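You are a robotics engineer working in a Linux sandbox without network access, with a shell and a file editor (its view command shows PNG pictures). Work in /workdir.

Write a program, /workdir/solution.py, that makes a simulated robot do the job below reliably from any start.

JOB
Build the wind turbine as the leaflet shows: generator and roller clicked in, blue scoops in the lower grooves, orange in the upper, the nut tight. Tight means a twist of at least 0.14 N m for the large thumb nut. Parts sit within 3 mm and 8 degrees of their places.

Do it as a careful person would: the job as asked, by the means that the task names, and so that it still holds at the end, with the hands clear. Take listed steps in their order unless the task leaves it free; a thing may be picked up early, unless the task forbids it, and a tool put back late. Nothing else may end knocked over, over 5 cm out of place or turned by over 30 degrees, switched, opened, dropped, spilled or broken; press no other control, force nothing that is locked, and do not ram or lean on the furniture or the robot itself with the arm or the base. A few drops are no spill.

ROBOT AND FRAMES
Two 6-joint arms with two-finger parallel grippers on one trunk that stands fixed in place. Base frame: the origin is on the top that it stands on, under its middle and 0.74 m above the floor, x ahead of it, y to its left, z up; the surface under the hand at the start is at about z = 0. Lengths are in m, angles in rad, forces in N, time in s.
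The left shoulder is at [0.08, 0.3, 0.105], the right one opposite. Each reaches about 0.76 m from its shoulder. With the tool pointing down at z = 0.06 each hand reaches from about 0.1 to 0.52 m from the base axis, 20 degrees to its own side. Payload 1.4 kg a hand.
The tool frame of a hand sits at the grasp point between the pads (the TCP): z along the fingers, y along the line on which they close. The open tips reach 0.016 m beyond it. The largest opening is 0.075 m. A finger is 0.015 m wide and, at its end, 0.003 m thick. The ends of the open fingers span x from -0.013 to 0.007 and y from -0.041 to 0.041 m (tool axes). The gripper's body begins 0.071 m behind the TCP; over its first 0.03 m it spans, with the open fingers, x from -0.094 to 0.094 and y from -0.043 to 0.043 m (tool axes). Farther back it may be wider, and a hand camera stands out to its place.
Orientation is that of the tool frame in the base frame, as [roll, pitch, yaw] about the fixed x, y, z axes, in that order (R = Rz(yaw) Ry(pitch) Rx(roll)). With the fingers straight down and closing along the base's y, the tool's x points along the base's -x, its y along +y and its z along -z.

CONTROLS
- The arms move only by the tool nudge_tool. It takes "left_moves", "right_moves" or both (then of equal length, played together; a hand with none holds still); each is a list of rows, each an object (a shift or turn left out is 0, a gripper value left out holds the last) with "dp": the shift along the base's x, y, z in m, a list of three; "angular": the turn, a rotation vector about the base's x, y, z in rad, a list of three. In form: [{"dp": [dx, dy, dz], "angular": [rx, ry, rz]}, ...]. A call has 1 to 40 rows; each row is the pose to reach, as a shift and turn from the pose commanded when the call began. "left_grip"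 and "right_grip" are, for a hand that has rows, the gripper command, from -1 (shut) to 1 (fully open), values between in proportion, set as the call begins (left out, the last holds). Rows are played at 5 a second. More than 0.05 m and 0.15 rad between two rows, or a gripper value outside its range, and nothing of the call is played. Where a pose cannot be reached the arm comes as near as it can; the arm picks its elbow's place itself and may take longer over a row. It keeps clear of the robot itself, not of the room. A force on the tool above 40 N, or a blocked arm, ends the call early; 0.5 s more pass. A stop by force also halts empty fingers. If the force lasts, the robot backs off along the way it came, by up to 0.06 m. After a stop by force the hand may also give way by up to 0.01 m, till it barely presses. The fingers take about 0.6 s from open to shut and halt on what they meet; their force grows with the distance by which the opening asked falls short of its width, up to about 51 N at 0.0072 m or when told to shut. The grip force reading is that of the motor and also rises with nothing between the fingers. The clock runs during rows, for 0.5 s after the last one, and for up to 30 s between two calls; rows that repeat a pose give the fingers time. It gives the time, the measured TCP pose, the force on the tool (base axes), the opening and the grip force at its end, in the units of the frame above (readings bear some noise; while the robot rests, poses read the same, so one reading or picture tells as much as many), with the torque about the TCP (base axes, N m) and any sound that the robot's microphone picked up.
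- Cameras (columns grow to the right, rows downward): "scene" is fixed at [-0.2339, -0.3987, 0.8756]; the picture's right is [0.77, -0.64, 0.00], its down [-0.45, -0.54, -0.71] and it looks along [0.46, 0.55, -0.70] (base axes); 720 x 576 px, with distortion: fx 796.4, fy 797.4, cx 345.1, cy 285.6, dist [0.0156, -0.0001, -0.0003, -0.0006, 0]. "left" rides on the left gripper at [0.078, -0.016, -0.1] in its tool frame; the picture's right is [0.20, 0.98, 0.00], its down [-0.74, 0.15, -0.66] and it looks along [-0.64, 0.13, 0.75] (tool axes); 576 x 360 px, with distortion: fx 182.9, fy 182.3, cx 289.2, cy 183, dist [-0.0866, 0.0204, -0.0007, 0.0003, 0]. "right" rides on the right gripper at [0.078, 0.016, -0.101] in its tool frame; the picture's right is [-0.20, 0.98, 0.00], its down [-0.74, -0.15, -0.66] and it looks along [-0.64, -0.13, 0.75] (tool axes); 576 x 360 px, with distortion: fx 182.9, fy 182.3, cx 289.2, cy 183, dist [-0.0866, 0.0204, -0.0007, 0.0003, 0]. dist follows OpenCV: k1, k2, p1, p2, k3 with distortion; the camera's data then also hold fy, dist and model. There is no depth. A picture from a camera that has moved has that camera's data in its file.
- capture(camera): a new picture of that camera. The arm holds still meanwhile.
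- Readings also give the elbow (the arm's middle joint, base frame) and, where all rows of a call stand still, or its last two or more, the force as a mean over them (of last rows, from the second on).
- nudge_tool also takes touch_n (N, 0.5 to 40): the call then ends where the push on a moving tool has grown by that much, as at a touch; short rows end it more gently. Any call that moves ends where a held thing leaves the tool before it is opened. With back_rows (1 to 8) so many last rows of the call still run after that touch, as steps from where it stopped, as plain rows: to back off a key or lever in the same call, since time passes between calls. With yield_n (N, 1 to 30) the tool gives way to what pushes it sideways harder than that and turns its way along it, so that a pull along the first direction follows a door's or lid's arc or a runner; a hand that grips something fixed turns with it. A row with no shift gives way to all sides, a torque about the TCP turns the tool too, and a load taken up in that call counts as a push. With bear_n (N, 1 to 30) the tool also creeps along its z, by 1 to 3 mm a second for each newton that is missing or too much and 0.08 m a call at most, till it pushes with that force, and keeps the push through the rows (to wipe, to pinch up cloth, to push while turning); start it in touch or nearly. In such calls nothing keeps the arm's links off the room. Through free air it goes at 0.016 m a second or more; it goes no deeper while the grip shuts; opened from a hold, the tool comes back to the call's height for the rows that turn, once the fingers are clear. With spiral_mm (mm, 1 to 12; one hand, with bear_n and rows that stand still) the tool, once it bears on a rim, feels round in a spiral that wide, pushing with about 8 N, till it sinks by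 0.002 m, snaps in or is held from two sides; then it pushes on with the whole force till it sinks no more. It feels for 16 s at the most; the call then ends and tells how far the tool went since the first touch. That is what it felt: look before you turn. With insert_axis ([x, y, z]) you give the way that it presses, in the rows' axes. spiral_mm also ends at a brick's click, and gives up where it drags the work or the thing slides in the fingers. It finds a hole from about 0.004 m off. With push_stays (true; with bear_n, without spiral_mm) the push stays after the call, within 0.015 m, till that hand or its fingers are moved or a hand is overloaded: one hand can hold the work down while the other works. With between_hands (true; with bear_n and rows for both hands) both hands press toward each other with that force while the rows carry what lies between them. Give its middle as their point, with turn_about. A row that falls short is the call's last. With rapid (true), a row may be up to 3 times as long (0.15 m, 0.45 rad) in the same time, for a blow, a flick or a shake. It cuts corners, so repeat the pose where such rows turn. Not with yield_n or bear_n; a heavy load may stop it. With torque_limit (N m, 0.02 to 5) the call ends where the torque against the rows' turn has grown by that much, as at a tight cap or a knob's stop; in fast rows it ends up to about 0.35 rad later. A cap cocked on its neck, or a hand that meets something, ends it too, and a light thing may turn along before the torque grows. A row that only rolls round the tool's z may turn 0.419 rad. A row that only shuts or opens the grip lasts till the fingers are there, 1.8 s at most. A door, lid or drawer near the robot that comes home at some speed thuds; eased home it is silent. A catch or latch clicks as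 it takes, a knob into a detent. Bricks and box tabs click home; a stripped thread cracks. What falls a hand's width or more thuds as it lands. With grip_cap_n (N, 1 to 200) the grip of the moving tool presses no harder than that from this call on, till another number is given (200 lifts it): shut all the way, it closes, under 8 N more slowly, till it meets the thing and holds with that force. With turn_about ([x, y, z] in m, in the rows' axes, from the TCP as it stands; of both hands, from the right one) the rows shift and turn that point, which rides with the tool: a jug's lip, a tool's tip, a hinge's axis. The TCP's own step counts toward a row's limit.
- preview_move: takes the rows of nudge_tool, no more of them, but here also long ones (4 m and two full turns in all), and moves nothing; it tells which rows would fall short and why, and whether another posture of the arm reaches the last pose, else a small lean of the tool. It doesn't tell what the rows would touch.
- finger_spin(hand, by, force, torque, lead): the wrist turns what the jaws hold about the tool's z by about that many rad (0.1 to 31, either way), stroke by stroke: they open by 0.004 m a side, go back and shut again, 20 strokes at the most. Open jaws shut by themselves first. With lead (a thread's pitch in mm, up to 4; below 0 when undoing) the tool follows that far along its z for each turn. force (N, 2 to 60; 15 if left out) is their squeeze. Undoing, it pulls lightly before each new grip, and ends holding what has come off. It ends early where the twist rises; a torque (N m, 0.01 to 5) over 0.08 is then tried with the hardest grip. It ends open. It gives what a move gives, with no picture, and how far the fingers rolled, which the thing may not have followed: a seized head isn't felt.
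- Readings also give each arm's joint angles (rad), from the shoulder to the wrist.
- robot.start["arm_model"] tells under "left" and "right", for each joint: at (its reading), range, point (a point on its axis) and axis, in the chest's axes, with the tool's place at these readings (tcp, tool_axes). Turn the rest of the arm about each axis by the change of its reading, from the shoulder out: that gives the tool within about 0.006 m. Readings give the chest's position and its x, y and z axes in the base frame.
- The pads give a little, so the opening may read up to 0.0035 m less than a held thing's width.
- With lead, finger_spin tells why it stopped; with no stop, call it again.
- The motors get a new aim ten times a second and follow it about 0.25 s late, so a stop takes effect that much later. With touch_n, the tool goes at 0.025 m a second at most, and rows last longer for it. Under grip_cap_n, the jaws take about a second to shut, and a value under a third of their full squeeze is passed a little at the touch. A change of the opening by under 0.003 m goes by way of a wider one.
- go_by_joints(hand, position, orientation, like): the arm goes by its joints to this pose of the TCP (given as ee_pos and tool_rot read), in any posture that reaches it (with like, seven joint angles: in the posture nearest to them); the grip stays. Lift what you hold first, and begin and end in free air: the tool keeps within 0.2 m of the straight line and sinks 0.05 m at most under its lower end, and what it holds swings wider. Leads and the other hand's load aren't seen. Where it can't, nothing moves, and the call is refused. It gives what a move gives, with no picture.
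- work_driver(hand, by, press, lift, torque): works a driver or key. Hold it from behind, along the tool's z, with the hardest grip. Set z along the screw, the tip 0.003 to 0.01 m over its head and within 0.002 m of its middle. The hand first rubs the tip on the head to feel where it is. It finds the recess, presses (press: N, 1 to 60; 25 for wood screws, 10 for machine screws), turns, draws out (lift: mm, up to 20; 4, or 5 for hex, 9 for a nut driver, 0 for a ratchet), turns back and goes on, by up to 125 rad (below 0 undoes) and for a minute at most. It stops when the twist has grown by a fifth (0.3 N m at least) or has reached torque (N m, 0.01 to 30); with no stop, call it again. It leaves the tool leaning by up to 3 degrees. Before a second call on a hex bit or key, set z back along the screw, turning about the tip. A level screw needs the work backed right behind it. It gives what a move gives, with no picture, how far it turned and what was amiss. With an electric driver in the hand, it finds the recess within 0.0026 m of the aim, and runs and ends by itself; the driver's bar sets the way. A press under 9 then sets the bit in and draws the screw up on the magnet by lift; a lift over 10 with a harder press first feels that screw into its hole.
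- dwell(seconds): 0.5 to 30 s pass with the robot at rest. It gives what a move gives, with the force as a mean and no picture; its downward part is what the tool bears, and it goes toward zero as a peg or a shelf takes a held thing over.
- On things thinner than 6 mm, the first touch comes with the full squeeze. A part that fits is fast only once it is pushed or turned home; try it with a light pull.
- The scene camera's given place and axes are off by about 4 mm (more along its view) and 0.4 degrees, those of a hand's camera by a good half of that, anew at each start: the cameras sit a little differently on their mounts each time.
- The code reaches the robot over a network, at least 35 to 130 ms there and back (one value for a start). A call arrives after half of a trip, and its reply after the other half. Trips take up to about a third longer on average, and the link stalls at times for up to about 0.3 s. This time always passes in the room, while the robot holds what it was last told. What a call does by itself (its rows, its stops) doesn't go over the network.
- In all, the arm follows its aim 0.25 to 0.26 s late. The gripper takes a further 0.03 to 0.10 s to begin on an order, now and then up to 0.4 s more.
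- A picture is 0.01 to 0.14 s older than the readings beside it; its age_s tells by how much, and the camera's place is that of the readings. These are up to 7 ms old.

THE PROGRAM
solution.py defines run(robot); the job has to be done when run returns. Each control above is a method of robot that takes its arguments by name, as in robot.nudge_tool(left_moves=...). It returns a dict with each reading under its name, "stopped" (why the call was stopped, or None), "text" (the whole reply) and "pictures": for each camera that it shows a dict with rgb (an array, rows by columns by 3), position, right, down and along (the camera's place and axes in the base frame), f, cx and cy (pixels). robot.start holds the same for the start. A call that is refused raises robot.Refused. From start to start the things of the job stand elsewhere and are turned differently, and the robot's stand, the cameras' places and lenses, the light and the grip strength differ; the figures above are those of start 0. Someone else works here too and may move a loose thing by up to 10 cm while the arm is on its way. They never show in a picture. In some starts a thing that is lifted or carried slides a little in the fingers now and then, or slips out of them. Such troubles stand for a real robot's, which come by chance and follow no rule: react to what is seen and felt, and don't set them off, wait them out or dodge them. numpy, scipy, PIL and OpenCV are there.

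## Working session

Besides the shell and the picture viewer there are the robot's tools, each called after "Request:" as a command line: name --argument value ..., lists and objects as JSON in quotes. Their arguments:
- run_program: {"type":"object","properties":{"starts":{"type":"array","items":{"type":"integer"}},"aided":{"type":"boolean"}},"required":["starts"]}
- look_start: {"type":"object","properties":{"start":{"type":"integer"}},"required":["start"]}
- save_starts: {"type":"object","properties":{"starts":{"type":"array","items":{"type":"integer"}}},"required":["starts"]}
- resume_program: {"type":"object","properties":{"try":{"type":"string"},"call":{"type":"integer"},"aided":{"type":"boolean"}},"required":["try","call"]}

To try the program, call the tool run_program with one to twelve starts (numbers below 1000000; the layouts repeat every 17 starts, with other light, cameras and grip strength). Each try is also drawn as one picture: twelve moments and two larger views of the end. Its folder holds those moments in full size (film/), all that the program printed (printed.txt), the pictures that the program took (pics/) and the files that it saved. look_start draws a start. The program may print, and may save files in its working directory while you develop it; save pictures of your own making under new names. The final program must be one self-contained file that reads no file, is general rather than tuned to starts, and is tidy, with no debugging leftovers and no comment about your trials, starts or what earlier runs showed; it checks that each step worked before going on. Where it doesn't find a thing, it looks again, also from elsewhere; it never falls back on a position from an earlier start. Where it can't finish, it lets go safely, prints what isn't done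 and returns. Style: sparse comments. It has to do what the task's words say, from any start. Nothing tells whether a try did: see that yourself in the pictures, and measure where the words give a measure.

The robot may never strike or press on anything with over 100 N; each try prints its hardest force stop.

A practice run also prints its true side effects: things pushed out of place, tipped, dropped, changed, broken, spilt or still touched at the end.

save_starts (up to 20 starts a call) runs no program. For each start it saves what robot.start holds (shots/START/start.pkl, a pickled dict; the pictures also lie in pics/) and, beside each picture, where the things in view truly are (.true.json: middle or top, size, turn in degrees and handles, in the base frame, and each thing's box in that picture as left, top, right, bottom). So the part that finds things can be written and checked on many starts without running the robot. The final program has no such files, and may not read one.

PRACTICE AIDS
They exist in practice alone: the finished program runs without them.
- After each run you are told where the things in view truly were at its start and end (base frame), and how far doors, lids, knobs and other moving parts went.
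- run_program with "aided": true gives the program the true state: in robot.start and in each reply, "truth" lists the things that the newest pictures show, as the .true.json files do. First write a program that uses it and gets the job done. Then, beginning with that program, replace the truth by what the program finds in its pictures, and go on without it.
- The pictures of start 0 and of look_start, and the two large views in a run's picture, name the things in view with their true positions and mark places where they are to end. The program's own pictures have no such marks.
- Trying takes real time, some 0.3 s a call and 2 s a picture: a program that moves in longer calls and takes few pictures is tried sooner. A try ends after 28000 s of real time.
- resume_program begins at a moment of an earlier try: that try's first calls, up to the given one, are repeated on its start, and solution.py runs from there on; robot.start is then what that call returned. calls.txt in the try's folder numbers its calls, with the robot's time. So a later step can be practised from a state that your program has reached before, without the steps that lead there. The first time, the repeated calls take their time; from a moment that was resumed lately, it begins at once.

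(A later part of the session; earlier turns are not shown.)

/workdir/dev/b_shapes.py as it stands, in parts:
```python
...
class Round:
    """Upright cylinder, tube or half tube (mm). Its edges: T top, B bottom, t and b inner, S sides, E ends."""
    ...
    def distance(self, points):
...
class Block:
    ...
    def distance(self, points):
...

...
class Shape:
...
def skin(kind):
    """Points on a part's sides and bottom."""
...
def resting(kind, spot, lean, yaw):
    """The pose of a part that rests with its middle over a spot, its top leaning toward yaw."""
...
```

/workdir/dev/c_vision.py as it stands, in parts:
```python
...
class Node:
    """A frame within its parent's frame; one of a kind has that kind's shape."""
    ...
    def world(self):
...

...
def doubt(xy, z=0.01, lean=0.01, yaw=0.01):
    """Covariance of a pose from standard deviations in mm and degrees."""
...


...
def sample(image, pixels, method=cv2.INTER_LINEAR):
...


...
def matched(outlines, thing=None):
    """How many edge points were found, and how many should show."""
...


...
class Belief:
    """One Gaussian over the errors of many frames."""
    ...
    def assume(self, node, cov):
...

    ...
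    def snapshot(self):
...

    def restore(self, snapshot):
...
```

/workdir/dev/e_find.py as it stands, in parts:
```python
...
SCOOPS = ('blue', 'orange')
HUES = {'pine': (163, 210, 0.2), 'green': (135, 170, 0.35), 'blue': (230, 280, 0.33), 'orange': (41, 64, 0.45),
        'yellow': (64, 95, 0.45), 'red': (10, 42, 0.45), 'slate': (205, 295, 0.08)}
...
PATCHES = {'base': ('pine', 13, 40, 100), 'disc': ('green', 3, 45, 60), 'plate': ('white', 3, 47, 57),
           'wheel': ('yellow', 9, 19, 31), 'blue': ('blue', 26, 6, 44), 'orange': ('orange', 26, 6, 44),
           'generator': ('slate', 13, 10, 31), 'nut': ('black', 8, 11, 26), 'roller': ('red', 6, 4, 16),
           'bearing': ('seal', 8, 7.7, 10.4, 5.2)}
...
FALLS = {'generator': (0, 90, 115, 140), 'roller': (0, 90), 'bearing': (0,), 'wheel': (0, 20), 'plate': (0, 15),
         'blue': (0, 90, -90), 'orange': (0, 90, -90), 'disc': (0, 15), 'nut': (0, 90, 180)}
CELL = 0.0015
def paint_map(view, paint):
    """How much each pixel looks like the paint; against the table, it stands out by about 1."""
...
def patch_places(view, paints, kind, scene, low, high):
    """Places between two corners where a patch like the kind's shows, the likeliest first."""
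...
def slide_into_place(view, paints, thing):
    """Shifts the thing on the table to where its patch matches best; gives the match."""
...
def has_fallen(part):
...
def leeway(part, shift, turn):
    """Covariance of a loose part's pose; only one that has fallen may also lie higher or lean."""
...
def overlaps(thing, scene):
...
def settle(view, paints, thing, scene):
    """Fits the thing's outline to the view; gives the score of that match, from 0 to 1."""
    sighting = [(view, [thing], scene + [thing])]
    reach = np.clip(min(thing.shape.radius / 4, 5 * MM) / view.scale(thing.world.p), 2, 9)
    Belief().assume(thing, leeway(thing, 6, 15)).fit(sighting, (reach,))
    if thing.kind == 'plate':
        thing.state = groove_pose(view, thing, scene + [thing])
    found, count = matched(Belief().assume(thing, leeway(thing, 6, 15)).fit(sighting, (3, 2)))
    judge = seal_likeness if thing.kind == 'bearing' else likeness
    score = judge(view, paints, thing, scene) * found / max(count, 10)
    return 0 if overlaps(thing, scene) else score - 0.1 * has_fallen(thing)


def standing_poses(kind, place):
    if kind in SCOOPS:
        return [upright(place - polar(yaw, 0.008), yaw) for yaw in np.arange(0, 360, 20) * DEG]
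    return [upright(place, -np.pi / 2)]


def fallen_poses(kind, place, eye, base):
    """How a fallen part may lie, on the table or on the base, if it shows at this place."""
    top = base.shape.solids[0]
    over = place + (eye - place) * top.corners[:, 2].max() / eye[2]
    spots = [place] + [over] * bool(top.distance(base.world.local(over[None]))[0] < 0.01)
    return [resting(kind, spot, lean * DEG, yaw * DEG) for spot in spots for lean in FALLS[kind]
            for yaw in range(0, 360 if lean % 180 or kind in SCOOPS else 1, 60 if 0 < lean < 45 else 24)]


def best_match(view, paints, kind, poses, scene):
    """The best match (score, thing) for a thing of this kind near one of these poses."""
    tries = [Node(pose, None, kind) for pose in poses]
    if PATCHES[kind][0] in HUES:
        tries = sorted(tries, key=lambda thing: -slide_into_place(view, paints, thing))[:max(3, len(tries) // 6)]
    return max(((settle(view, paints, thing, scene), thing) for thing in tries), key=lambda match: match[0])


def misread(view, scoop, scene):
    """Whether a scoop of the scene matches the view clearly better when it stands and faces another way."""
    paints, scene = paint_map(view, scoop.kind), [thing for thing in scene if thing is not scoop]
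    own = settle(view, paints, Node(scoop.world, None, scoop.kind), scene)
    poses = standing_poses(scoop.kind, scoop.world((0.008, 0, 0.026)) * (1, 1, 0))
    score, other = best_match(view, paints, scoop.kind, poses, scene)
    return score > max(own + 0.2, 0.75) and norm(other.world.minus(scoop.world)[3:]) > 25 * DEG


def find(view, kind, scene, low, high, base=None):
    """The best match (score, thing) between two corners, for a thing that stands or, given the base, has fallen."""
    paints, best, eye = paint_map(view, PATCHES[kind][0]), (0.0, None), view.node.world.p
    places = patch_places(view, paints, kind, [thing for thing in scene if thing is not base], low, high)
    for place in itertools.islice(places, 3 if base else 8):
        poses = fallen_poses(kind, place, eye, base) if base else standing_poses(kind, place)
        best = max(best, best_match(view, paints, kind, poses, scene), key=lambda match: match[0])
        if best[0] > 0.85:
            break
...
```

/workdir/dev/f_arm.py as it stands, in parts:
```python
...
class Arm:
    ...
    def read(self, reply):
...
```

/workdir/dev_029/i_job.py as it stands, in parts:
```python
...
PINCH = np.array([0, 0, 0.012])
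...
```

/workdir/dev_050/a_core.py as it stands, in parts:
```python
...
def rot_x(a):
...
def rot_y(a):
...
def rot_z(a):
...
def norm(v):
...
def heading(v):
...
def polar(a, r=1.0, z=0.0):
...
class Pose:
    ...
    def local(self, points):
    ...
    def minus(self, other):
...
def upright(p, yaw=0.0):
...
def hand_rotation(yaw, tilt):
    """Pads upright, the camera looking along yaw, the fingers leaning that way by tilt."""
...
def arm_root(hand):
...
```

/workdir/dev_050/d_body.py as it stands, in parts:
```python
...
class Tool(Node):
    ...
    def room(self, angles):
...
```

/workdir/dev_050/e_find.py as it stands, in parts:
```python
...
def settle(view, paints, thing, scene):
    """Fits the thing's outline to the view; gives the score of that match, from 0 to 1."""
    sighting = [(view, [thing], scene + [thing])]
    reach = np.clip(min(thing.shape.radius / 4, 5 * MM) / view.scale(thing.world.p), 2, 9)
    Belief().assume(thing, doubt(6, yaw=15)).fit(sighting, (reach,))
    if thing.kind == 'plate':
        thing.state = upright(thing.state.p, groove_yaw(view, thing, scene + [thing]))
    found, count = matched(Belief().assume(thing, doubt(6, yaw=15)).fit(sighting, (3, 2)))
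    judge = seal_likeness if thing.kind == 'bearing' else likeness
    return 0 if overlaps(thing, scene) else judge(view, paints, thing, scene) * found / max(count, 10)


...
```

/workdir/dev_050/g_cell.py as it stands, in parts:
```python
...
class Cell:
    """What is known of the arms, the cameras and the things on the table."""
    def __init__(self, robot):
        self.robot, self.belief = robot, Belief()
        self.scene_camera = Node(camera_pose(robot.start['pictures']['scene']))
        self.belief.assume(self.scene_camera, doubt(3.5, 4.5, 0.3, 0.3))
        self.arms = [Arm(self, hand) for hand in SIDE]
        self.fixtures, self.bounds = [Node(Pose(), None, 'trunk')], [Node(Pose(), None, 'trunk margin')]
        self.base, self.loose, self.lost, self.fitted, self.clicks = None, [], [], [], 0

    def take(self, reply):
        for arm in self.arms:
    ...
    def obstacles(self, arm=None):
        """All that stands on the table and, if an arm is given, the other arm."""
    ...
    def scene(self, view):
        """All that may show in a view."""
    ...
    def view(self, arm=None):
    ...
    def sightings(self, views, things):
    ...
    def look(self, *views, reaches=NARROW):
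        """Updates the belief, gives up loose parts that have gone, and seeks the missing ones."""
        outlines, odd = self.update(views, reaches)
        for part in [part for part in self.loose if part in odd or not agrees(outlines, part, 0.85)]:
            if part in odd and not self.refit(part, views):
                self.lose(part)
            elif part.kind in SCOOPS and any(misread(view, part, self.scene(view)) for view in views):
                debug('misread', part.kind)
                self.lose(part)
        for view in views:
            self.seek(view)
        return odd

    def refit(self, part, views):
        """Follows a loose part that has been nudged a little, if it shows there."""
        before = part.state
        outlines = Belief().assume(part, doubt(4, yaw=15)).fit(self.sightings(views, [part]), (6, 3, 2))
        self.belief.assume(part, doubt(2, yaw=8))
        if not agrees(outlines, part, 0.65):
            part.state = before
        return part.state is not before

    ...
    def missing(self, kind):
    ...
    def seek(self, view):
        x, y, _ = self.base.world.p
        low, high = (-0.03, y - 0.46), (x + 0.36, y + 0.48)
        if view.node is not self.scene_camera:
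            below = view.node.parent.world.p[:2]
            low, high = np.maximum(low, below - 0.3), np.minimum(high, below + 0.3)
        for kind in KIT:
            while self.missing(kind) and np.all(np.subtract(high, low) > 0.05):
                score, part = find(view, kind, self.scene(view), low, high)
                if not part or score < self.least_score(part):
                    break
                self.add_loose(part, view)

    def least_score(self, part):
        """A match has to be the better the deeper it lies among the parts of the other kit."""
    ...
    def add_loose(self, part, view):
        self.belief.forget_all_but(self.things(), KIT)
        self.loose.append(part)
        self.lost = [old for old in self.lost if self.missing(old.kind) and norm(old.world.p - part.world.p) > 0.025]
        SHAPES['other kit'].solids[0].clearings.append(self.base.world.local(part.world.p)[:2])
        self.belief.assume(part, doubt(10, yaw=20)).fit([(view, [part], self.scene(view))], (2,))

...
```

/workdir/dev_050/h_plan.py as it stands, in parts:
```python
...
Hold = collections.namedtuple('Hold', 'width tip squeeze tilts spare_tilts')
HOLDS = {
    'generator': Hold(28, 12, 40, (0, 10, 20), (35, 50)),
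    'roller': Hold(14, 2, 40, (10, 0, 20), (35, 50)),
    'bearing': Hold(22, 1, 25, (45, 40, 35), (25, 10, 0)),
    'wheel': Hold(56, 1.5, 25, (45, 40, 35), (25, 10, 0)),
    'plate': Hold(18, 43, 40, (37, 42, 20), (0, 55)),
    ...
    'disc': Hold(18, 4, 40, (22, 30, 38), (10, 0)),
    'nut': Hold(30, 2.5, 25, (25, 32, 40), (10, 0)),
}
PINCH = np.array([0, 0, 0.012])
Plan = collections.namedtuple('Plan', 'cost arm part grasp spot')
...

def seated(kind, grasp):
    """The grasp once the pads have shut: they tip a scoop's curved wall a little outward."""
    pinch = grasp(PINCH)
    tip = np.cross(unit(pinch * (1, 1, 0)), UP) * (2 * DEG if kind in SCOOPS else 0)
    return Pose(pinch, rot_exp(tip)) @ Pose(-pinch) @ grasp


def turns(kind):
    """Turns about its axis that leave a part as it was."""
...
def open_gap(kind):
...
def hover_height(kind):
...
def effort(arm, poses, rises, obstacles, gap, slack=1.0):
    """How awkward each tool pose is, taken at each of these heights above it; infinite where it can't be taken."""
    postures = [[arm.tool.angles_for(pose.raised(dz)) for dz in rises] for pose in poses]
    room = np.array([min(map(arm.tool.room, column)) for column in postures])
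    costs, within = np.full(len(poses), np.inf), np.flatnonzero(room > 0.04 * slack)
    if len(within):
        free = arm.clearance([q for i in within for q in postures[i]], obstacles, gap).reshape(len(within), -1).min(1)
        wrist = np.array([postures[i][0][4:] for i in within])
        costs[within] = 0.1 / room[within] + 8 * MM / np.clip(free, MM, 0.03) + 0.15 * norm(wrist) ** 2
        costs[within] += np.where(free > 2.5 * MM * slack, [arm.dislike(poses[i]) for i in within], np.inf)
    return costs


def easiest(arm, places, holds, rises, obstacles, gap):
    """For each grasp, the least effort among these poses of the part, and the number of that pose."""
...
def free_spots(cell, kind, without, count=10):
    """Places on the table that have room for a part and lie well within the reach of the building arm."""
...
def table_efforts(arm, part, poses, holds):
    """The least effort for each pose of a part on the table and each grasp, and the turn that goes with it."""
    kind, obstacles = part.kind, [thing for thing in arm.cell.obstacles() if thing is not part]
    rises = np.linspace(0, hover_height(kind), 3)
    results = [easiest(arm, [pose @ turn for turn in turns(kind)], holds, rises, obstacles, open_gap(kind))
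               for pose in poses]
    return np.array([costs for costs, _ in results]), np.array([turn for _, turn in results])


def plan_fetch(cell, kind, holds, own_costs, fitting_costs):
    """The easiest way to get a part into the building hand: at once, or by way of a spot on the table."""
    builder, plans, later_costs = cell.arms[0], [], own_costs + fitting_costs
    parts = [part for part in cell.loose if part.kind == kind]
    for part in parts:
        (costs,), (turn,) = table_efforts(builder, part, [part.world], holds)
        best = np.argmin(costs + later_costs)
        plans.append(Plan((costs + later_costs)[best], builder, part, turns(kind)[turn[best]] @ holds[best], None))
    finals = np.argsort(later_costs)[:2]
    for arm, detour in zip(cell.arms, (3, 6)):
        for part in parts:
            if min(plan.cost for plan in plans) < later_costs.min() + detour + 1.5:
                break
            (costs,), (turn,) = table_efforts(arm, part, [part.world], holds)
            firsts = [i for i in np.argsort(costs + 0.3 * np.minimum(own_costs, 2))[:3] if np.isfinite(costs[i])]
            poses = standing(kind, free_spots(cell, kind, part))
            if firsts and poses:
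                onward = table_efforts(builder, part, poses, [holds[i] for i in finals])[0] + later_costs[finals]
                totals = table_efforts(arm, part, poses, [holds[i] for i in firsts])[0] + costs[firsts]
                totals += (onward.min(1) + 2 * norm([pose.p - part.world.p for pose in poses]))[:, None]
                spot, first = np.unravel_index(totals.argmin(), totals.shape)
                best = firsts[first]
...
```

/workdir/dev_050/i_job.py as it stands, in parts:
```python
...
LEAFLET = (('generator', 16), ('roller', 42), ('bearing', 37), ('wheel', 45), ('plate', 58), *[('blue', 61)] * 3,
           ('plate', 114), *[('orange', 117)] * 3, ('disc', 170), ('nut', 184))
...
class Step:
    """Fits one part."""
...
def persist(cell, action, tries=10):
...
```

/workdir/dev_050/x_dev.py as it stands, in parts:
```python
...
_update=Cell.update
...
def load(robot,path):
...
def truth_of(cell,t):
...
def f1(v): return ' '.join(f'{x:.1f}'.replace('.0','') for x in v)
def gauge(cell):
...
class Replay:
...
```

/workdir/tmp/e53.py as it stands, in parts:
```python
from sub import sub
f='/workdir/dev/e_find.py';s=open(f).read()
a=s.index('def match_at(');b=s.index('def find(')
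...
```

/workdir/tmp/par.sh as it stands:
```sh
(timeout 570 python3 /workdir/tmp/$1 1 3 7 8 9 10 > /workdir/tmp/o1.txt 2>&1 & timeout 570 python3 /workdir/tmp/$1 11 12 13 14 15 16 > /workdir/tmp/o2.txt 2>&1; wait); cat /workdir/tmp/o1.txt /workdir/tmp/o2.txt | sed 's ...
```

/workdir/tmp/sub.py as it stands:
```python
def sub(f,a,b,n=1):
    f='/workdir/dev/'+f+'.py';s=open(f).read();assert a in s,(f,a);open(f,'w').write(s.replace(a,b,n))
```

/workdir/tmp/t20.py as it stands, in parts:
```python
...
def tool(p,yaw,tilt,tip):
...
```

View /workdir/tmp/a.png

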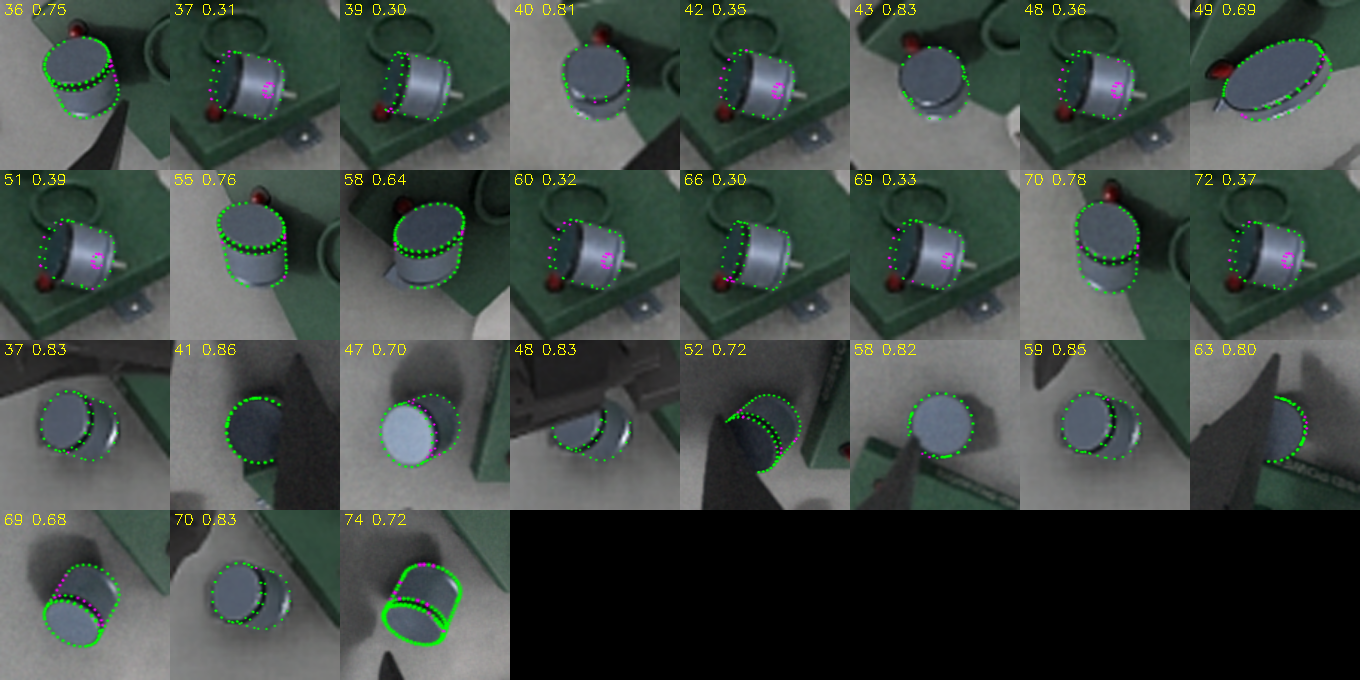

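```bash
cd /workdir && cat > tmp/t67.py <<'E'
import sys,os;sys.path.insert(0,'/workdir/dev');os.chdir('/workdir/tmp/f')
from x_dev import *
import x_dev,io
out=sys.stdout;S=collections.defaultdict(list)
rest=(Round('brass', 3.4, 23.1, 24.5, 'TB'), Round('steel', 1.2, 24.5, 35))
M={'old':Shape(Round('slate', 13.6, 2, 23.1, 'TBS'), Round('black', 13.5, 0, 2),*rest)}
for z0,z1,e,zb in ((.9,3.9,'TB',.5),(.5,3,'T',.4),(.5,3.5,'T',.4),(.5,4,'T',.4),(.5,4.5,'T',.4),(1.1,4.2,'T',1)):
    M[z0,z1,e]=Shape(Round('slate', 13.6, zb, 23.1, 'TBS'), Round('black', 13.7, z0, z1, e),*rest)
SHAPES['generator']=M['old']
def update(self,views,reaches=(5,3,2)):
    things,before=self.things(),self.belief.snapshot()
    for t in [t for t in things if t.kind=='generator']:
        for name,shape in M.items():
            t.shape=shape
            o=Belief().assume(t,doubt(2,2,1.5)).fit(self.sightings(views[:1],[t]),(5,3,2)) if t.parent in (self.arms[0].tool,) else self.belief.fit(self.sightings(views,things),reaches)
            f,c=matched(o,t);x=truth_of(self,t)
            if c>=30 and x:
                e=t.world((0,0,.0175))-gauge(self)-x['centre'];e=e@rot_z(self.arms[0].tool.world.yaw)
                S[name,'held' if t.parent is self.arms[0].tool else 'seat' if t.parent else 'loose'].append((f/c,*e*1e3,t.world.lean/DEG-x['tilt']))
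            self.belief.restore(before)
        t.shape=M['old']
    return x_dev._update(self,views,reaches)
Cell.update=update
for run in sys.argv[1:]:
    k=0;n=pickle.load(open(f'/workdir/runs/{run}/state_s{k}.pkl','rb'))[1]
    with contextlib.redirect_stdout(io.StringIO()):
        cell=load(Replay(run,n),f'{run}/state_s{k}')
        try: persist(cell,Step(cell,*LEAFLET[k]).run)
        except (EOFError,Setback) as e: print(e,file=out)
for w in ('loose','held','seat'):
    for name in M: print(w,name,len(S[name,w]),np.mean(S[name,w],0),np.std(S[name,w],0))
E
(timeout 570 python3 tmp/t67.py 050_start15{0,1,2,3} > tmp/o1.txt 2>&1 & timeout 570 python3 tmp/t67.py 050_start15{4,5,6,7} > tmp/o2.txt 2>&1; wait); cat tmp/o1.txt tmp/o2.txt
```

```text
loose old 11 [ 0.92  0.23  0.03 -0.5   0.  ] [0.06 0.76 0.36 0.   0.  ]
loose (0.9, 3.9, 'TB') 11 [ 0.89  0.38  0.07 -0.5   0.  ] [0.07 0.57 0.38 0.   0.  ]
loose (0.5, 3, 'T') 11 [ 0.9   0.33  0.03 -0.5   0.  ] [0.07 0.61 0.36 0.   0.  ]
loose (0.5, 3.5, 'T') 11 [ 0.9   0.34  0.04 -0.5   0.  ] [0.07 0.6  0.37 0.   0.  ]
loose (0.5, 4, 'T') 11 [ 0.89  0.35  0.04 -0.5   0.  ] [0.07 0.57 0.37 0.   0.  ]
loose (0.5, 4.5, 'T') 11 [ 0.88  0.36  0.06 -0.5   0.  ] [0.08 0.59 0.38 0.   0.  ]
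loose (1.1, 4.2, 'T') 11 [ 0.88  0.42  0.08 -0.5   0.  ] [0.07 0.53 0.38 0.   0.  ]
held old 14 [ 0.8  -0.02 -0.2   0.38  0.77] [0.08 0.73 0.94 1.35 0.88]
held (0.9, 3.9, 'TB') 14 [0.7  1.15 0.03 1.36 1.23] [0.16 0.84 0.94 1.1  0.68]
held (0.5, 3, 'T') 14 [ 0.75  0.47 -0.12  0.77  0.99] [0.13 0.7  0.94 1.15 0.79]
held (0.5, 3.5, 'T') 14 [ 0.75  0.89 -0.05  1.12  1.13] [0.12 0.95 0.94 1.25 0.79]
held (0.5, 4, 'T') 14 [0.74 1.18 0.01 1.37 1.23] [0.11 1.05 0.93 1.27 0.79]
held (0.5, 4.5, 'T') 14 [0.74 1.39 0.08 1.6  1.25] [0.1  0.91 0.91 1.18 0.77]
held (1.1, 4.2, 'T') 14 [0.73 1.34 0.05 1.47 1.27] [0.12 0.92 0.93 1.06 0.84]
seat old 4 [ 0.79 -0.13  0.19 -0.19  0.18] [0.06 0.06 0.05 0.19 0.04]
seat (0.9, 3.9, 'TB') 4 [ 0.75 -0.13  0.18 -0.19  0.18] [0.07 0.06 0.06 0.19 0.05]
seat (0.5, 3, 'T') 4 [ 0.76 -0.13  0.18 -0.18  0.18] [0.07 0.06 0.06 0.2  0.05]
seat (0.5, 3.5, 'T') 4 [ 0.77 -0.13  0.18 -0.17  0.17] [0.07 0.06 0.06 0.18 0.04]
seat (0.5, 4, 'T') 4 [ 0.76 -0.13  0.18 -0.19  0.18] [0.06 0.06 0.06 0.18 0.04]
seat (0.5, 4.5, 'T') 4 [ 0.76 -0.14  0.18 -0.24  0.18] [0.08 0.06 0.06 0.19 0.05]
seat (1.1, 4.2, 'T') 4 [ 0.77 -0.13  0.17 -0.2   0.17] [0.07 0.06 0.06 0.2  0.04]
replay ends at 80 go_by_joints
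loose old 17 [ 0.83 10.7  -1.08 -0.5   0.  ] [ 0.28 30.38  2.89  0.    0.  ]
loose (0.9, 3.9, 'TB') 17 [ 0.8  10.83 -1.01 -0.5   0.  ] [ 0.27 30.33  2.88  0.    0.  ]
loose (0.5, 3, 'T') 17 [ 0.81 10.78 -1.04 -0.5   0.  ] [ 0.27 30.36  2.88  0.    0.  ]
loose (0.5, 3.5, 'T') 17 [ 0.81 10.8  -1.02 -0.5   0.  ] [ 0.26 30.35  2.88  0.    0.  ]
loose (0.5, 4, 'T') 17 [ 0.8  10.82 -1.01 -0.5   0.  ] [ 0.27 30.34  2.88  0.    0.  ]
loose (0.5, 4.5, 'T') 17 [ 0.78 10.82 -1.01 -0.5   0.  ] [ 0.27 30.34  2.88  0.    0.  ]
loose (1.1, 4.2, 'T') 17 [ 0.8  10.83 -0.99 -0.5   0.  ] [ 0.26 30.33  2.89  0.    0.  ]
held old 9 [ 0.79 -0.44 -0.39  0.13  1.07] [0.08 0.73 1.01 0.84 1.01]
held (0.9, 3.9, 'TB') 9 [0.67 0.9  0.01 1.52 1.87] [0.16 0.75 1.03 0.85 1.24]
held (0.5, 3, 'T') 9 [ 0.74  0.21 -0.21  0.81  1.27] [0.12 0.67 1.   0.85 1.12]
held (0.5, 3.5, 'T') 9 [ 0.73  0.54 -0.12  1.12  1.32] [0.12 0.71 0.99 0.83 1.1 ]
held (0.5, 4, 'T') 9 [ 0.73  0.83 -0.04  1.42  1.62] [0.12 0.78 0.99 0.79 1.04]
held (0.5, 4.5, 'T') 9 [0.73 1.15 0.06 1.72 1.8 ] [0.12 0.9  1.   0.73 1.06]
held (1.1, 4.2, 'T') 9 [ 0.73  0.99 -0.    1.53  1.65] [0.11 0.77 0.97 0.84 1.03]
seat old 5 [ 0.86 -0.25  0.46  0.53  0.77] [0.09 0.46 0.28 0.86 0.76]
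seat (0.9, 3.9, 'TB') 5 [0.78 0.03 0.55 0.4  0.33] [0.08 0.27 0.68 0.88 0.34]
seat (0.5, 3, 'T') 5 [ 0.81 -0.15  0.64  0.42  0.41] [0.08 0.48 0.54 0.89 0.35]
seat (0.5, 3.5, 'T') 5 [ 0.8  -0.02  0.6   0.46  0.33] [0.08 0.35 0.67 0.91 0.28]
seat (0.5, 4, 'T') 5 [0.78 0.05 0.43 0.44 0.39] [0.06 0.19 0.58 0.88 0.31]
seat (0.5, 4.5, 'T') 5 [0.75 0.05 0.32 0.44 0.52] [0.06 0.14 0.47 0.85 0.48]
seat (1.1, 4.2, 'T') 5 [0.76 0.03 0.4  0.37 0.56] [0.08 0.16 0.47 0.83 0.53]
```

```bash
cd /workdir && PYTHONPATH=tmp python3 - <<'E'
from sub import sub
sub('b_shapes',"""Shape(Round('slate', 13.6, 0.5, 23.1, 'TBS'), Round('black', 13.75, 0.9, 3.9, 'TB'),
""","""Shape(Round('slate', 13.6, 2, 23.1, 'TBS'), Round('black', 13.5, 0, 2), Round('slate', 13, -1, 1, 'B'),
""")
E
(python3 tmp/t66.py 050_start147 s0 36 58 generator a > tmp/o1.txt 2>&1 & python3 tmp/t66.py 044_start132 s0 37 75 generator b > tmp/o2.txt 2>&1; wait); cat tmp/o1.txt tmp/o2.txt | sed 's/np.float64//g' | grep -v none
```

```text
{('generator', ((0.33), (0.1), (0.03))): (112, [0.331, 0.097, 0.031])}
36 l generator up 0.00 fallen 0.77 lean 114/112 az -31 x.z -0.9 err 1.9 -3.4 -6.4 1.0mm 1.5s
37 s generator up 0.00 fallen 0.50 lean 115/112 az -26 x.z -0.9 err 1.4 2.2 -2.3 1.5mm 1.3s
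39 s generator up 0.00 fallen 0.57 lean 111/112 az -29 x.z -0.9 err 1.9 0.9 -1.8 1.5mm 1.3s
40 l generator up 0.00 fallen 0.82 lean 110/112 az -30 x.z -0.9 err 5.6 -4.7 -6.7 1.6mm 1.4s
42 s generator up 0.00 fallen 0.48 lean 114/112 az -28 x.z -0.9 err 1.3 1.7 -2.1 1.5mm 1.3s
43 l generator up 0.00 fallen 0.79 lean 108/112 az -29 x.z -0.9 err 7.3 -3.3 -6.7 1.6mm 1.4s
45 s generator up 0.00 fallen 0.54 lean 113/112 az -30 x.z -0.9 err 1.9 1.6 -2.3 1.5mm 1.2s
48 s generator up 0.00 fallen 0.52 lean 114/112 az -29 x.z -0.9 err 1.7 2 -2.4 1.5mm 1.2s
49 l generator up 0.00 fallen 0.69 lean 113/112 az -29 x.z -0.9 err -3.2 1.7 3.3 1.0mm 1.5s
51 s generator up 0.00 fallen 0.51 lean 115/112 az -28 x.z -0.9 err 1.6 1.9 -2.1 1.5mm 1.2s
54 s generator up 0.00 fallen 0.54 lean 115/112 az -29 x.z -0.9 err 1.9 2.2 -3.1 1.5mm 1.2s
55 l generator up 0.02 fallen 0.78 lean 115/112 az -31 x.z -0.9 err 1.1 -0.7 -2.5 1.0mm 1.4s
58 l generator up 0.00 fallen 0.65 lean 113/112 az -30 x.z -0.9 err 0.7 0.2 0.2 1.0mm 1.1s
{('generator', ((0.27), (0.12), (0.01))): (139, [0.269, 0.117, 0.014])}
37 s generator up 0.26 fallen 0.81 lean 142/139 az -1 x.z -0.6 err -1.6 3.1 -1.8 1.5mm 0.9s
41 l generator up 0.39 fallen 0.85 lean 138/139 az -31 x.z -0.7 err -5.5 -0.7 2.9 0.9mm 0.5s
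47 l generator up 0.28 fallen 0.59 lean 139/139 az -10 x.z -0.7 err -2.6 3 2.4 1.1mm 0.9s
48 s generator up 0.74 fallen 0.84 lean 145/139 az -3 x.z -0.6 err -1.9 3.5 -2.1 1.5mm 0.8s
52 l generator up 0.29 fallen 0.69 lean 142/139 az -7 x.z -0.6 err -0.2 0.9 1.2 0.8mm 0.7s
58 l generator up 0.42 fallen 0.78 lean 143/139 az 6 x.z -0.6 err -4.7 0.5 5.8 1.2mm 0.9s
59 s generator up 0.18 fallen 0.86 lean 141/139 az 2 x.z -0.6 err 0.6 1 -1.9 1.5mm 0.4s
63 l generator up 0.35 fallen 0.82 lean 141/139 az 18 x.z -0.6 err -4.7 2.2 3.1 0.9mm 0.7s
69 l generator up 0.32 fallen 0.66 lean 140/139 az -2 x.z -0.6 err 0.4 0.7 0.6 1.0mm 0.9s
70 s generator up 0.21 fallen 0.84 lean 141/139 az 1 x.z -0.6 err 2.2 3.6 -6.8 1.5mm 0.8s
74 l generator up 0.23 fallen 0.69 lean 140/139 az -1 x.z -0.6 err 0.4 0.2 -0.5 0.7mm 0.7s
```

```bash
cd /workdir && PYTHONPATH=tmp python3 - <<'E'
from sub import sub
sub('b_shapes',"""Shape(Round('slate', 13.6, 2, 23.1, 'TBS'), Round('black', 13.5, 0, 2), Round('slate', 13, -1, 1, 'B'),
                       Round('brass', 3.4, 23.1, 24.5, 'TB'), Round('steel', 1.2, 24.5, 35)),
""","""Shape(Round('slate', 13.6, 2, 23.1, 'TBS'), Round('black', 13.5, 0, 2),
                       Round('slate', 13.1, -0.02, 1, 'B'), Round('brass', 3.4, 23.1, 24.5, 'TB'),
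                       Round('steel', 1.2, 24.5, 35)),
""")
sub('b_shapes','''def resting(kind, spot, lean, yaw):
    """The pose of a part that rests with its middle over a spot, its top leaning toward yaw."""
    R = rot_z(yaw) @ rot_y(lean)
''','''def resting(kind, spot, R):
    """The pose of a part that, turned like this, rests with its middle over a spot."""
''')
sub('e_find',"resting(kind, spot, lean * DEG, yaw * DEG) for","resting(kind, spot, rot_z(yaw * DEG) @ rot_y(lean * DEG)) for")
sub('e_find',"'generator': (0, 90, 115, 140), 'roller': (0, 90), 'bearing': (0,), 'wheel': (0, 20), 'plate': (0, 15),\n         ","'generator': (0, 30, 90, 115, 140), 'roller': (0, 90), 'bearing': (0,), 'wheel': (0, 20), 'plate': (0, 15),\n         ")
E
cat > tmp/t68.py <<'E'
"""false 'fallen' verdicts on standing parts"""
import sys,os;sys.path.insert(0,'/workdir/dev');os.chdir('/workdir/tmp/f')
from x_dev import *
import x_dev,io,random
out=sys.stdout;S=collections.Counter();TT=collections.defaultdict(list)
def update(self,views,reaches=(5,3,2)):
    o,odd=x_dev._update(self,views,reaches)
    for v in views:
        for t in random.sample(self.loose,2):
            if t in odd or self.missing(t.kind): continue
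            x,y,_=self.base.world.p;low,high=(-0.03,y-.46),(x+.36,y+.48)
            if v.node.parent: low,high=np.maximum(low,v.node.parent.world.p[:2]-.3),np.minimum(high,v.node.parent.world.p[:2]+.3)
            sc=[s for s in self.scene(v) if s is not t]
            s0,t0=find(v,t.kind,sc,low,high);S['n']+=1
            if s0>.85: continue
            tt=time.time();s,t1=find(v,t.kind,sc,low,high,self.base);TT[t.kind].append(time.time()-tt)
            if t1 and s>max(s0,.4) and has_fallen(t1): print(self.robot.n,'h' if v.node.parent else 's',t.kind,f'{s0:.2f} {s:.2f} need {self.least_score(t1):.2f} lean {t1.world.lean/DEG:.0f} off',f1((t1.world.p-t.world.p)*1e3),file=out,flush=True)
    return o,odd
Cell.update=update
for run in sys.argv[2:]:
  for k in map(int,sys.argv[1].split(',')):
    n=pickle.load(open(f'/workdir/runs/{run}/state_s{k}.pkl','rb'))[1]
    with contextlib.redirect_stdout(io.StringIO()):
        cell=load(Replay(run,n),f'{run}/state_s{k}')
        try: persist(cell,Step(cell,*LEAFLET[k]).run)
        except (EOFError,Setback) as e: print(e,file=out)
  print(run,S,{k:(len(v),round(np.mean(v),1)) for k,v in TT.items()},flush=True)
E
(timeout 570 python3 tmp/t68.py 0,2,8 050_start15{0,1,2,3} > tmp/o1.txt 2>&1 & timeout 570 python3 tmp/t68.py 0,2,8 050_start15{4,5,6,7} > tmp/o2.txt 2>&1; wait); cat tmp/o1.txt tmp/o2.txt | sed 's/np.float64//g'
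```

```text
22 s nut 0.75 0.82 need 0.50 lean 178 off 1.3 0.9 15.4
26 h nut 0.24 0.49 need 0.50 lean 100 off -229.2 145.8 15.9
108 h orange 0.01 0.53 need 0.66 lean 87 off 153.9 -399.1 13.9
114 h orange 0.01 0.59 need 0.61 lean 94 off 100.8 -308.1 17.9
117 s nut 0.75 0.82 need 0.50 lean 179 off 1.6 1.1 15.4
412 s nut 0.74 0.82 need 0.50 lean 179 off 1.3 1 15.4
426 h nut 0.28 0.43 need 0.50 lean 89 off -108.5 -26.8 13.7
426 s nut 0.76 0.82 need 0.50 lean 179 off 1.3 0.9 15.4
050_start150 Counter({'n': 53}) {'plate': (7, (1.0)), 'nut': (8, (1.6)), 'orange': (10, (0.5)), 'wheel': (2, (0.2)), 'disc': (6, (0.1)), 'roller': (1, (0.2)), 'blue': (2, (0.6))}
39 h roller 0.80 0.87 need 0.50 lean 91 off -6 -2.4 7.1
108 s blue 0.15 0.57 need 0.77 lean 104 off 169.3 -418.5 20.4
145 s nut 0.83 0.86 need 0.50 lean 93 off -4.8 -11.2 12.4
444 s nut 0.84 0.87 need 0.50 lean 178 off 1.2 2.5 15.2
448 h nut 0.08 0.44 need 0.50 lean 76 off 29 211.6 27.5
459 s nut 0.82 0.86 need 0.50 lean 179 off 1 2.7 15.1
050_start151 Counter({'n': 107}) {'plate': (17, (1.0)), 'nut': (14, (1.3)), 'orange': (20, (0.5)), 'wheel': (6, (0.2)), 'disc': (9, (0.1)), 'roller': (2, (0.2)), 'blue': (5, (0.6)), 'generator': (1, (1.3)), 'bearing': (2, (0.2))}
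58 s nut 0.82 0.87 need 0.50 lean 180 off 1.1 1.6 14.9
102 s nut 0.83 0.87 need 0.50 lean 180 off 1 1.6 14.9
replay ends at 111 go_by_joints
050_start152 Counter({'n': 149}) {'plate': (22, (1.0)), 'nut': (17, (1.2)), 'orange': (29, (0.4)), 'wheel': (6, (0.2)), 'disc': (16, (0.2)), 'roller': (3, (0.2)), 'blue': (7, (0.6)), 'generator': (1, (1.3)), 'bearing': (4, (0.1))}
22 h orange 0.04 0.55 need 0.62 lean 80 off 163.2 -312.4 20.9
66 h orange 0.03 0.69 need 0.60 lean 99 off 174.9 -305.3 20.8
87 h orange 0.03 0.79 need 0.63 lean 84 off 152.3 -373.3 19.3
135 h orange 0.02 0.50 need 0.61 lean 88 off 65.4 -185.1 20.6
135 h blue 0.05 0.59 need 0.80 lean 93 off 143.5 -360.2 -0.2
050_start153 Counter({'n': 217}) {'plate': (30, (1.0)), 'nut': (19, (1.3)), 'orange': (46, (0.4)), 'wheel': (11, (0.2)), 'disc': (24, (0.2)), 'roller': (3, (0.2)), 'blue': (13, (0.6)), 'generator': (1, (1.3)), 'bearing': (8, (0.1))}
59 h orange 0.05 0.45 need 0.58 lean 86 off 142.8 -66.8 23.4
508 h orange 0.03 0.83 need 0.62 lean 91 off 203.9 -79.4 19.7
050_start154 Counter({'n': 58}) {'bearing': (2, (0.1)), 'nut': (8, (1.6)), 'roller': (2, (0.2)), 'wheel': (1, (0.2)), 'disc': (5, (0.1)), 'blue': (7, (0.6)), 'plate': (7, (1.2)), 'orange': (6, (0.5))}
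103 h orange 0.00 0.73 need 0.62 lean 89 off 146.7 -27.6 18.4
103 h orange 0.03 0.73 need 0.62 lean 89 off 5.3 -102.3 18.4
116 s nut 0.80 0.85 need 0.50 lean 178 off 1.4 2.3 14.9
replay ends at 160 go_by_joints
408 s nut 0.81 0.86 need 0.50 lean 178 off 1.3 2.1 14.9
423 h nut 0.52 0.63 need 0.50 lean 157 off -3.1 4 16.7
050_start155 Counter({'n': 112}) {'bearing': (3, (0.1)), 'nut': (13, (1.3)), 'roller': (2, (0.2)), 'wheel': (4, (0.1)), 'disc': (14, (0.2)), 'blue': (12, (0.5)), 'plate': (10, (1.1)), 'orange': (21, (0.4))}
replay ends at 80 go_by_joints
149 h blue 0.09 0.63 need 0.80 lean 90 off 150.3 -296 1.3
185 s nut 0.75 0.86 need 0.50 lean 175 off 0.6 0.6 14.8
409 s nut 0.79 0.88 need 0.50 lean 169 off 0.1 -0 14.8
424 s nut 0.73 0.87 need 0.50 lean 172 off 0.2 0.4 14.8
451 h nut 0.25 0.51 need 0.50 lean 160 off 57.6 -135.4 13.9
451 s nut 0.79 0.87 need 0.50 lean 163 off -0.8 -0.7 14.8
050_start156 Counter({'n': 186}) {'bearing': (3, (0.1)), 'nut': (20, (1.2)), 'roller': (4, (0.2)), 'wheel': (5, (0.1)), 'disc': (25, (0.1)), 'blue': (16, (0.5)), 'plate': (20, (1.1)), 'orange': (37, (0.5)), 'generator': (1, (0.9))}
39 h nut 0.57 0.60 need 0.50 lean 178 off 0.7 0.6 16.6
504 h orange 0.03 0.79 need 0.63 lean 89 off -231.8 -92.9 19.2
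514 h orange 0.02 0.62 need 0.58 lean 100 off 139.4 -54.6 4.5
514 h orange 0.02 0.62 need 0.58 lean 100 off 173.6 -305.6 4.5
050_start157 Counter({'n': 240}) {'bearing': (6, (0.1)), 'nut': (25, (1.2)), 'roller': (7, (0.2)), 'wheel': (7, (0.1)), 'disc': (28, (0.2)), 'blue': (20, (0.6)), 'plate': (30, (1.1)), 'orange': (46, (0.5)), 'generator': (1, (0.9))}
```

```bash
cd /workdir && PYTHONPATH=tmp python3 - <<'E'
from sub import sub
sub('e_find',"'nut': (0, 90, 180)}","'nut': (0, 90)}")
sub('e_find',"""'generator': (0, 30, 90, 115, 140), 'roller': (0, 90), 'bearing': (0,), 'wheel': (0, 20), 'plate': (0, 15),
         'blue'""","""'generator': (0, 30, 90, 115, 140), 'roller': (0, 90), 'bearing': (0,), 'wheel': (0, 20),
         'plate': (0, 15), 'blue'""")
sub('e_find',"""    score = judge(view, paints, thing, scene) * found / max(count, 10)
    return 0 if overlaps(thing, scene) else score - 0.1 * has_fallen(thing)
""","""    return 0 if overlaps(thing, scene) else judge(view, paints, thing, scene) * found / max(count, 10)
""")
s=open('/workdir/dev/e_find.py').read()
s=s[:s.index('def standing_poses')]+'''def standing_poses(kind, place):
    if kind in SCOOPS:
        return [upright(place - polar(yaw, 0.008), yaw) for yaw in np.arange(0, 360, 20) * DEG]
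    return [upright(place, -np.pi / 2)]


def fallen_poses(kind, place, eye, base):
    """How a fallen part may lie, on the table or on the base, if it shows at this place."""
    slab = base.shape.solids[0]
    nearer = place + (eye - place) * slab.corners[:, 2].max() / eye[2]
    spots = [place] + [nearer] * bool(slab.distance(base.world.local(nearer[None]))[0] < 0.01)
    return [resting(kind, spot, rot_z(yaw * DEG) @ rot_y(lean * DEG)) for spot in spots for lean in FALLS[kind]
            for yaw in range(0, 360 if lean or kind in SCOOPS else 1, 60 if 0 < lean < 45 else 24)]


def match_at(view, paints, kind, place, scene, base=None):
    """The best match (score, thing) for a thing that stands near a place or, if the base is given, has fallen there."""
    poses = fallen_poses(kind, place, view.node.world.p, base) if base else standing_poses(kind, place)
    tries = [Node(pose, None, kind) for pose in poses]
    if PATCHES[kind][0] in HUES:
        tries = sorted(tries, key=lambda thing: -slide_into_place(view, paints, thing))[:max(3, len(tries) // 6)]
    return max(((settle(view, paints, thing, scene), thing) for thing in tries), key=lambda match: match[0])


def misread(view, part, scene, base=None):
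    """Whether a part of the scene matches the view clearly better when it is turned another way."""
    paints, scene = paint_map(view, PATCHES[part.kind][0]), [thing for thing in scene if thing is not part]
    own = settle(view, paints, Node(part.world, None, part.kind), scene)
    score, other = match_at(view, paints, part.kind, part.world(skin(part.kind).mean(0)) * (1, 1, 0), scene, base)
    return score > max(own + 0.2, 0.75) and norm(other.world.minus(part.world)[3:]) > 25 * DEG


def find(view, kind, scene, low, high, base=None):
    """The best match (score, thing) for a thing between two corners that is not yet in the scene."""
    paints, best = paint_map(view, PATCHES[kind][0]), (0.0, None)
    places = patch_places(view, paints, kind, [thing for thing in scene if thing is not base], low, high)
    for place in itertools.islice(places, 3 if base else 8):
        best = max(best, match_at(view, paints, kind, place, scene, base), key=lambda match: match[0])
        if best[0] > 0.85:
            break
    return best
'''
open('/workdir/dev/e_find.py','w').write(s)

sub('g_cell',"""        self.base, self.loose, self.lost, self.fitted, self.clicks = None, [], [], [], 0
""","""        self.base, self.loose, self.lost, self.fitted, self.clicks = None, [], [], [], 0
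        self.maybe_fallen = None
""")
sub('g_cell',"""            elif part.kind in SCOOPS and any(misread(view, part, self.scene(view)) for view in views):
""","""            elif any(self.is_misread(part, view) for view in views):
""")
sub('g_cell',"""    def refit(self, part, views):""","""    def is_misread(self, part, view):
        base = self.base if part.kind == self.maybe_fallen else None
        return (base or part.kind in SCOOPS) and misread(view, part, self.scene(view), base)

    def refit(self, part, views):""")
sub('g_cell',"doubt(4, yaw=15)","leeway(part, 4, 15)")
sub('g_cell',"doubt(2, yaw=8)","leeway(part, 2, 8)")
sub('g_cell',"doubt(10, yaw=20)","leeway(part, 10, 20)")
sub('g_cell',"""                score, part = find(view, kind, self.scene(view), low, high)
""","""                score, part = find(view, kind, self.scene(view), low, high)
                if kind == self.maybe_fallen and score < 0.85 and high[1] > y - 0.26:
                    # Among the other kit's parts, a fallen one can't be told apart.
                    rival = find(view, kind, self.scene(view), np.maximum(low, (-1, y - 0.31)), high, self.base)
                    score, part = (rival[0] - 0.15, rival[1]) if rival[0] - 0.15 > score else (score, part)
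""")

sub('h_plan',"""    'nut': Hold(30, 2.5, 25, (25, 32, 40), (10, 0)),
""","""    'nut': Hold(30, 2.5, 25, (25, 32, 40), (10, 0)),
    'lying scoop': Hold(36, 36, 20, (), ()),
""")
sub('h_plan',"""def seated(kind, grasp):""","""def lies(part):
    return part.world.lean > 35 * DEG


def held_as(part):
    return 'lying scoop' if part.kind in SCOOPS and lies(part) else part.kind


def side_grasps(part):
    \"\"\"Ways to hold a lying part across its axis.\"\"\"
    pinch = part.world(MM * np.array([4.5 * (part.kind in SCOOPS), 0, HOLDS[held_as(part)].tip + 4.5]))
    for side, tilt in itertools.product((0, np.pi), (-40, -32, -20, 0, 25, 40, 48)):
        R = hand_rotation(heading(part.world.R[:, 2]) + side, tilt * DEG)
        yield part.world.inv() @ Pose(pinch - R @ PINCH, R)


def seated(kind, grasp):""")
sub('h_plan',"""        wrist = np.array([postures[i][0][4:] for i in within])
        costs[within] = 0.1 / room[within] + 8 * MM / np.clip(free, MM, 0.03) + 0.15 * norm(wrist) ** 2
""","""        twisted = np.array([[*postures[i][0][4:], 15 * poses[i].R[2, 1]] for i in within])
        costs[within] = 0.1 / room[within] + 8 * MM / np.clip(free, MM, 0.03) + 0.15 * norm(twisted) ** 2
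""")
sub('h_plan',"""    rises = np.linspace(0, hover_height(kind), 3)
    results = [easiest(arm, [pose @ turn for turn in turns(kind)], holds, rises, obstacles, open_gap(kind))
               for pose in poses]
""","""    results = [easiest(arm, [pose @ turn for turn in turns(kind)], holds,
                       np.linspace(min(pose.p[2], 5 * MM), hover_height(kind), 3), obstacles, open_gap(kind))
               for pose in poses]
""")
sub('h_plan',"""def plan_fetch(cell""","""def plan_righting(cell, part):
    \"\"\"The easiest way to stand a lying part up, or else to lay it with its foot outward, from where that is easy.\"\"\"
    kind, name, root = part.kind, held_as(part), arm_root(cell.arms[0].hand)
    if kind in (*SCOOPS, 'roller') and part.world.R[:2, 2] @ (part.world.p - root)[:2] > 0:
        part.state = part.state @ Pose(part.shape.height * UP, rot_x(np.pi))
    stood = rot_y(-part.world.lean) @ rot_z(-heading(part.world.R[:, 2])) @ part.world.R
    leans = {0: 0, 90: 12} if kind in SCOOPS else {0: 0, 12: 1, 24: 3, 90: 12}
    ends, end_costs = [], []
    for spot, lean, yaw in itertools.product(free_spots(cell, kind, part, 6), leans, np.arange(-6, 6) * np.pi / 6):
        ends.append(resting(kind, spot, rot_z(heading(root - spot) + yaw) @ rot_y(lean * DEG) @ stood))
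        end_costs.append(leans[lean] + 2 * abs(yaw) * (lean == 90) + 2 * norm(spot - part.world.p))
    setting = (3 * MM, hover_height(name)), [thing for thing in cell.obstacles() if thing is not part], open_gap(name)
    plans = [Plan(np.inf, None, part, None, None)]
    for (arm, detour), grasp in itertools.product(zip(cell.arms, (0, 3)), side_grasps(part)):
        cost = effort(arm, [part.world @ grasp], *setting)[0] + detour
        if ends and np.isfinite(cost):
            costs = effort(arm, [end @ grasp for end in ends], *setting) + end_costs + cost
            plans.append(Plan(costs.min(), arm, part, grasp, ends[costs.argmin()]))
    return min(plans, key=lambda plan: plan.cost)


def plan_fetch(cell""")
sub('h_plan',"""    parts = [part for part in cell.loose if part.kind == kind]
    for part in parts:
        (costs,)""","""    parts = [part for part in cell.loose if part.kind == kind]
    for part in parts:
        if lies(part):
            return plan_righting(cell, part)
        (costs,)""")
E
grep -n "held_gap\|\.held\b" dev/i_job.py | head -50
```

```text
41:    views, part = [arm.cell.view(arm)] + ([arm.cell.view()] if scene else []), arm.held
57:    arm.held, arm.held_gap = part, arm.gap
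99:    cell, part = arm.cell, arm.held
109:    part.state, part.parent, arm.held = on_table(part.world), None, None
188:        return self.seat.world.raised(height) @ (self.arm.held.state.inv() if self.arm.held else self.grasp)
191:        return self.arm.held.world.p - self.seat.world.p
206:        (costs,) = self.efforts([arm.held.state.inv()])
224:            if self.offset()[2] < self.depth + 4.5 * MM or arm.held.world.lean > 1.5 * DEG:
227:            arm.sink(arm.held.state.p, self.seat.world.p + shift + (self.depth - dip - 2 * MM) * UP, dip + 2 * MM)
232:            self.cell.belief.loosen(arm.held, grip_doubt(arm.held, 0.3, 0.1, 0.5, 0.3, 1.5, 1))
245:            arm.sink(arm.held.state.p, self.seat.world.p, self.depth, press=14)
267:        self.part, self.threaded = self.arm.held, False
283:        if not arm.held:
290:            if arm.held:
295:        self.part.state, self.part.parent, arm.held = self.seat.state.raised(rest), self.seat.parent, None
457:            if cell.arms[1].held:
470:            if arm.held:
473:            if arm.held:
474:                arm.play(arm.ramp(arm.aim.raised(-arm.held.world.p[2]), 0.025), touch_n=8)
475:                kind, arm.held = arm.held.kind, None
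```

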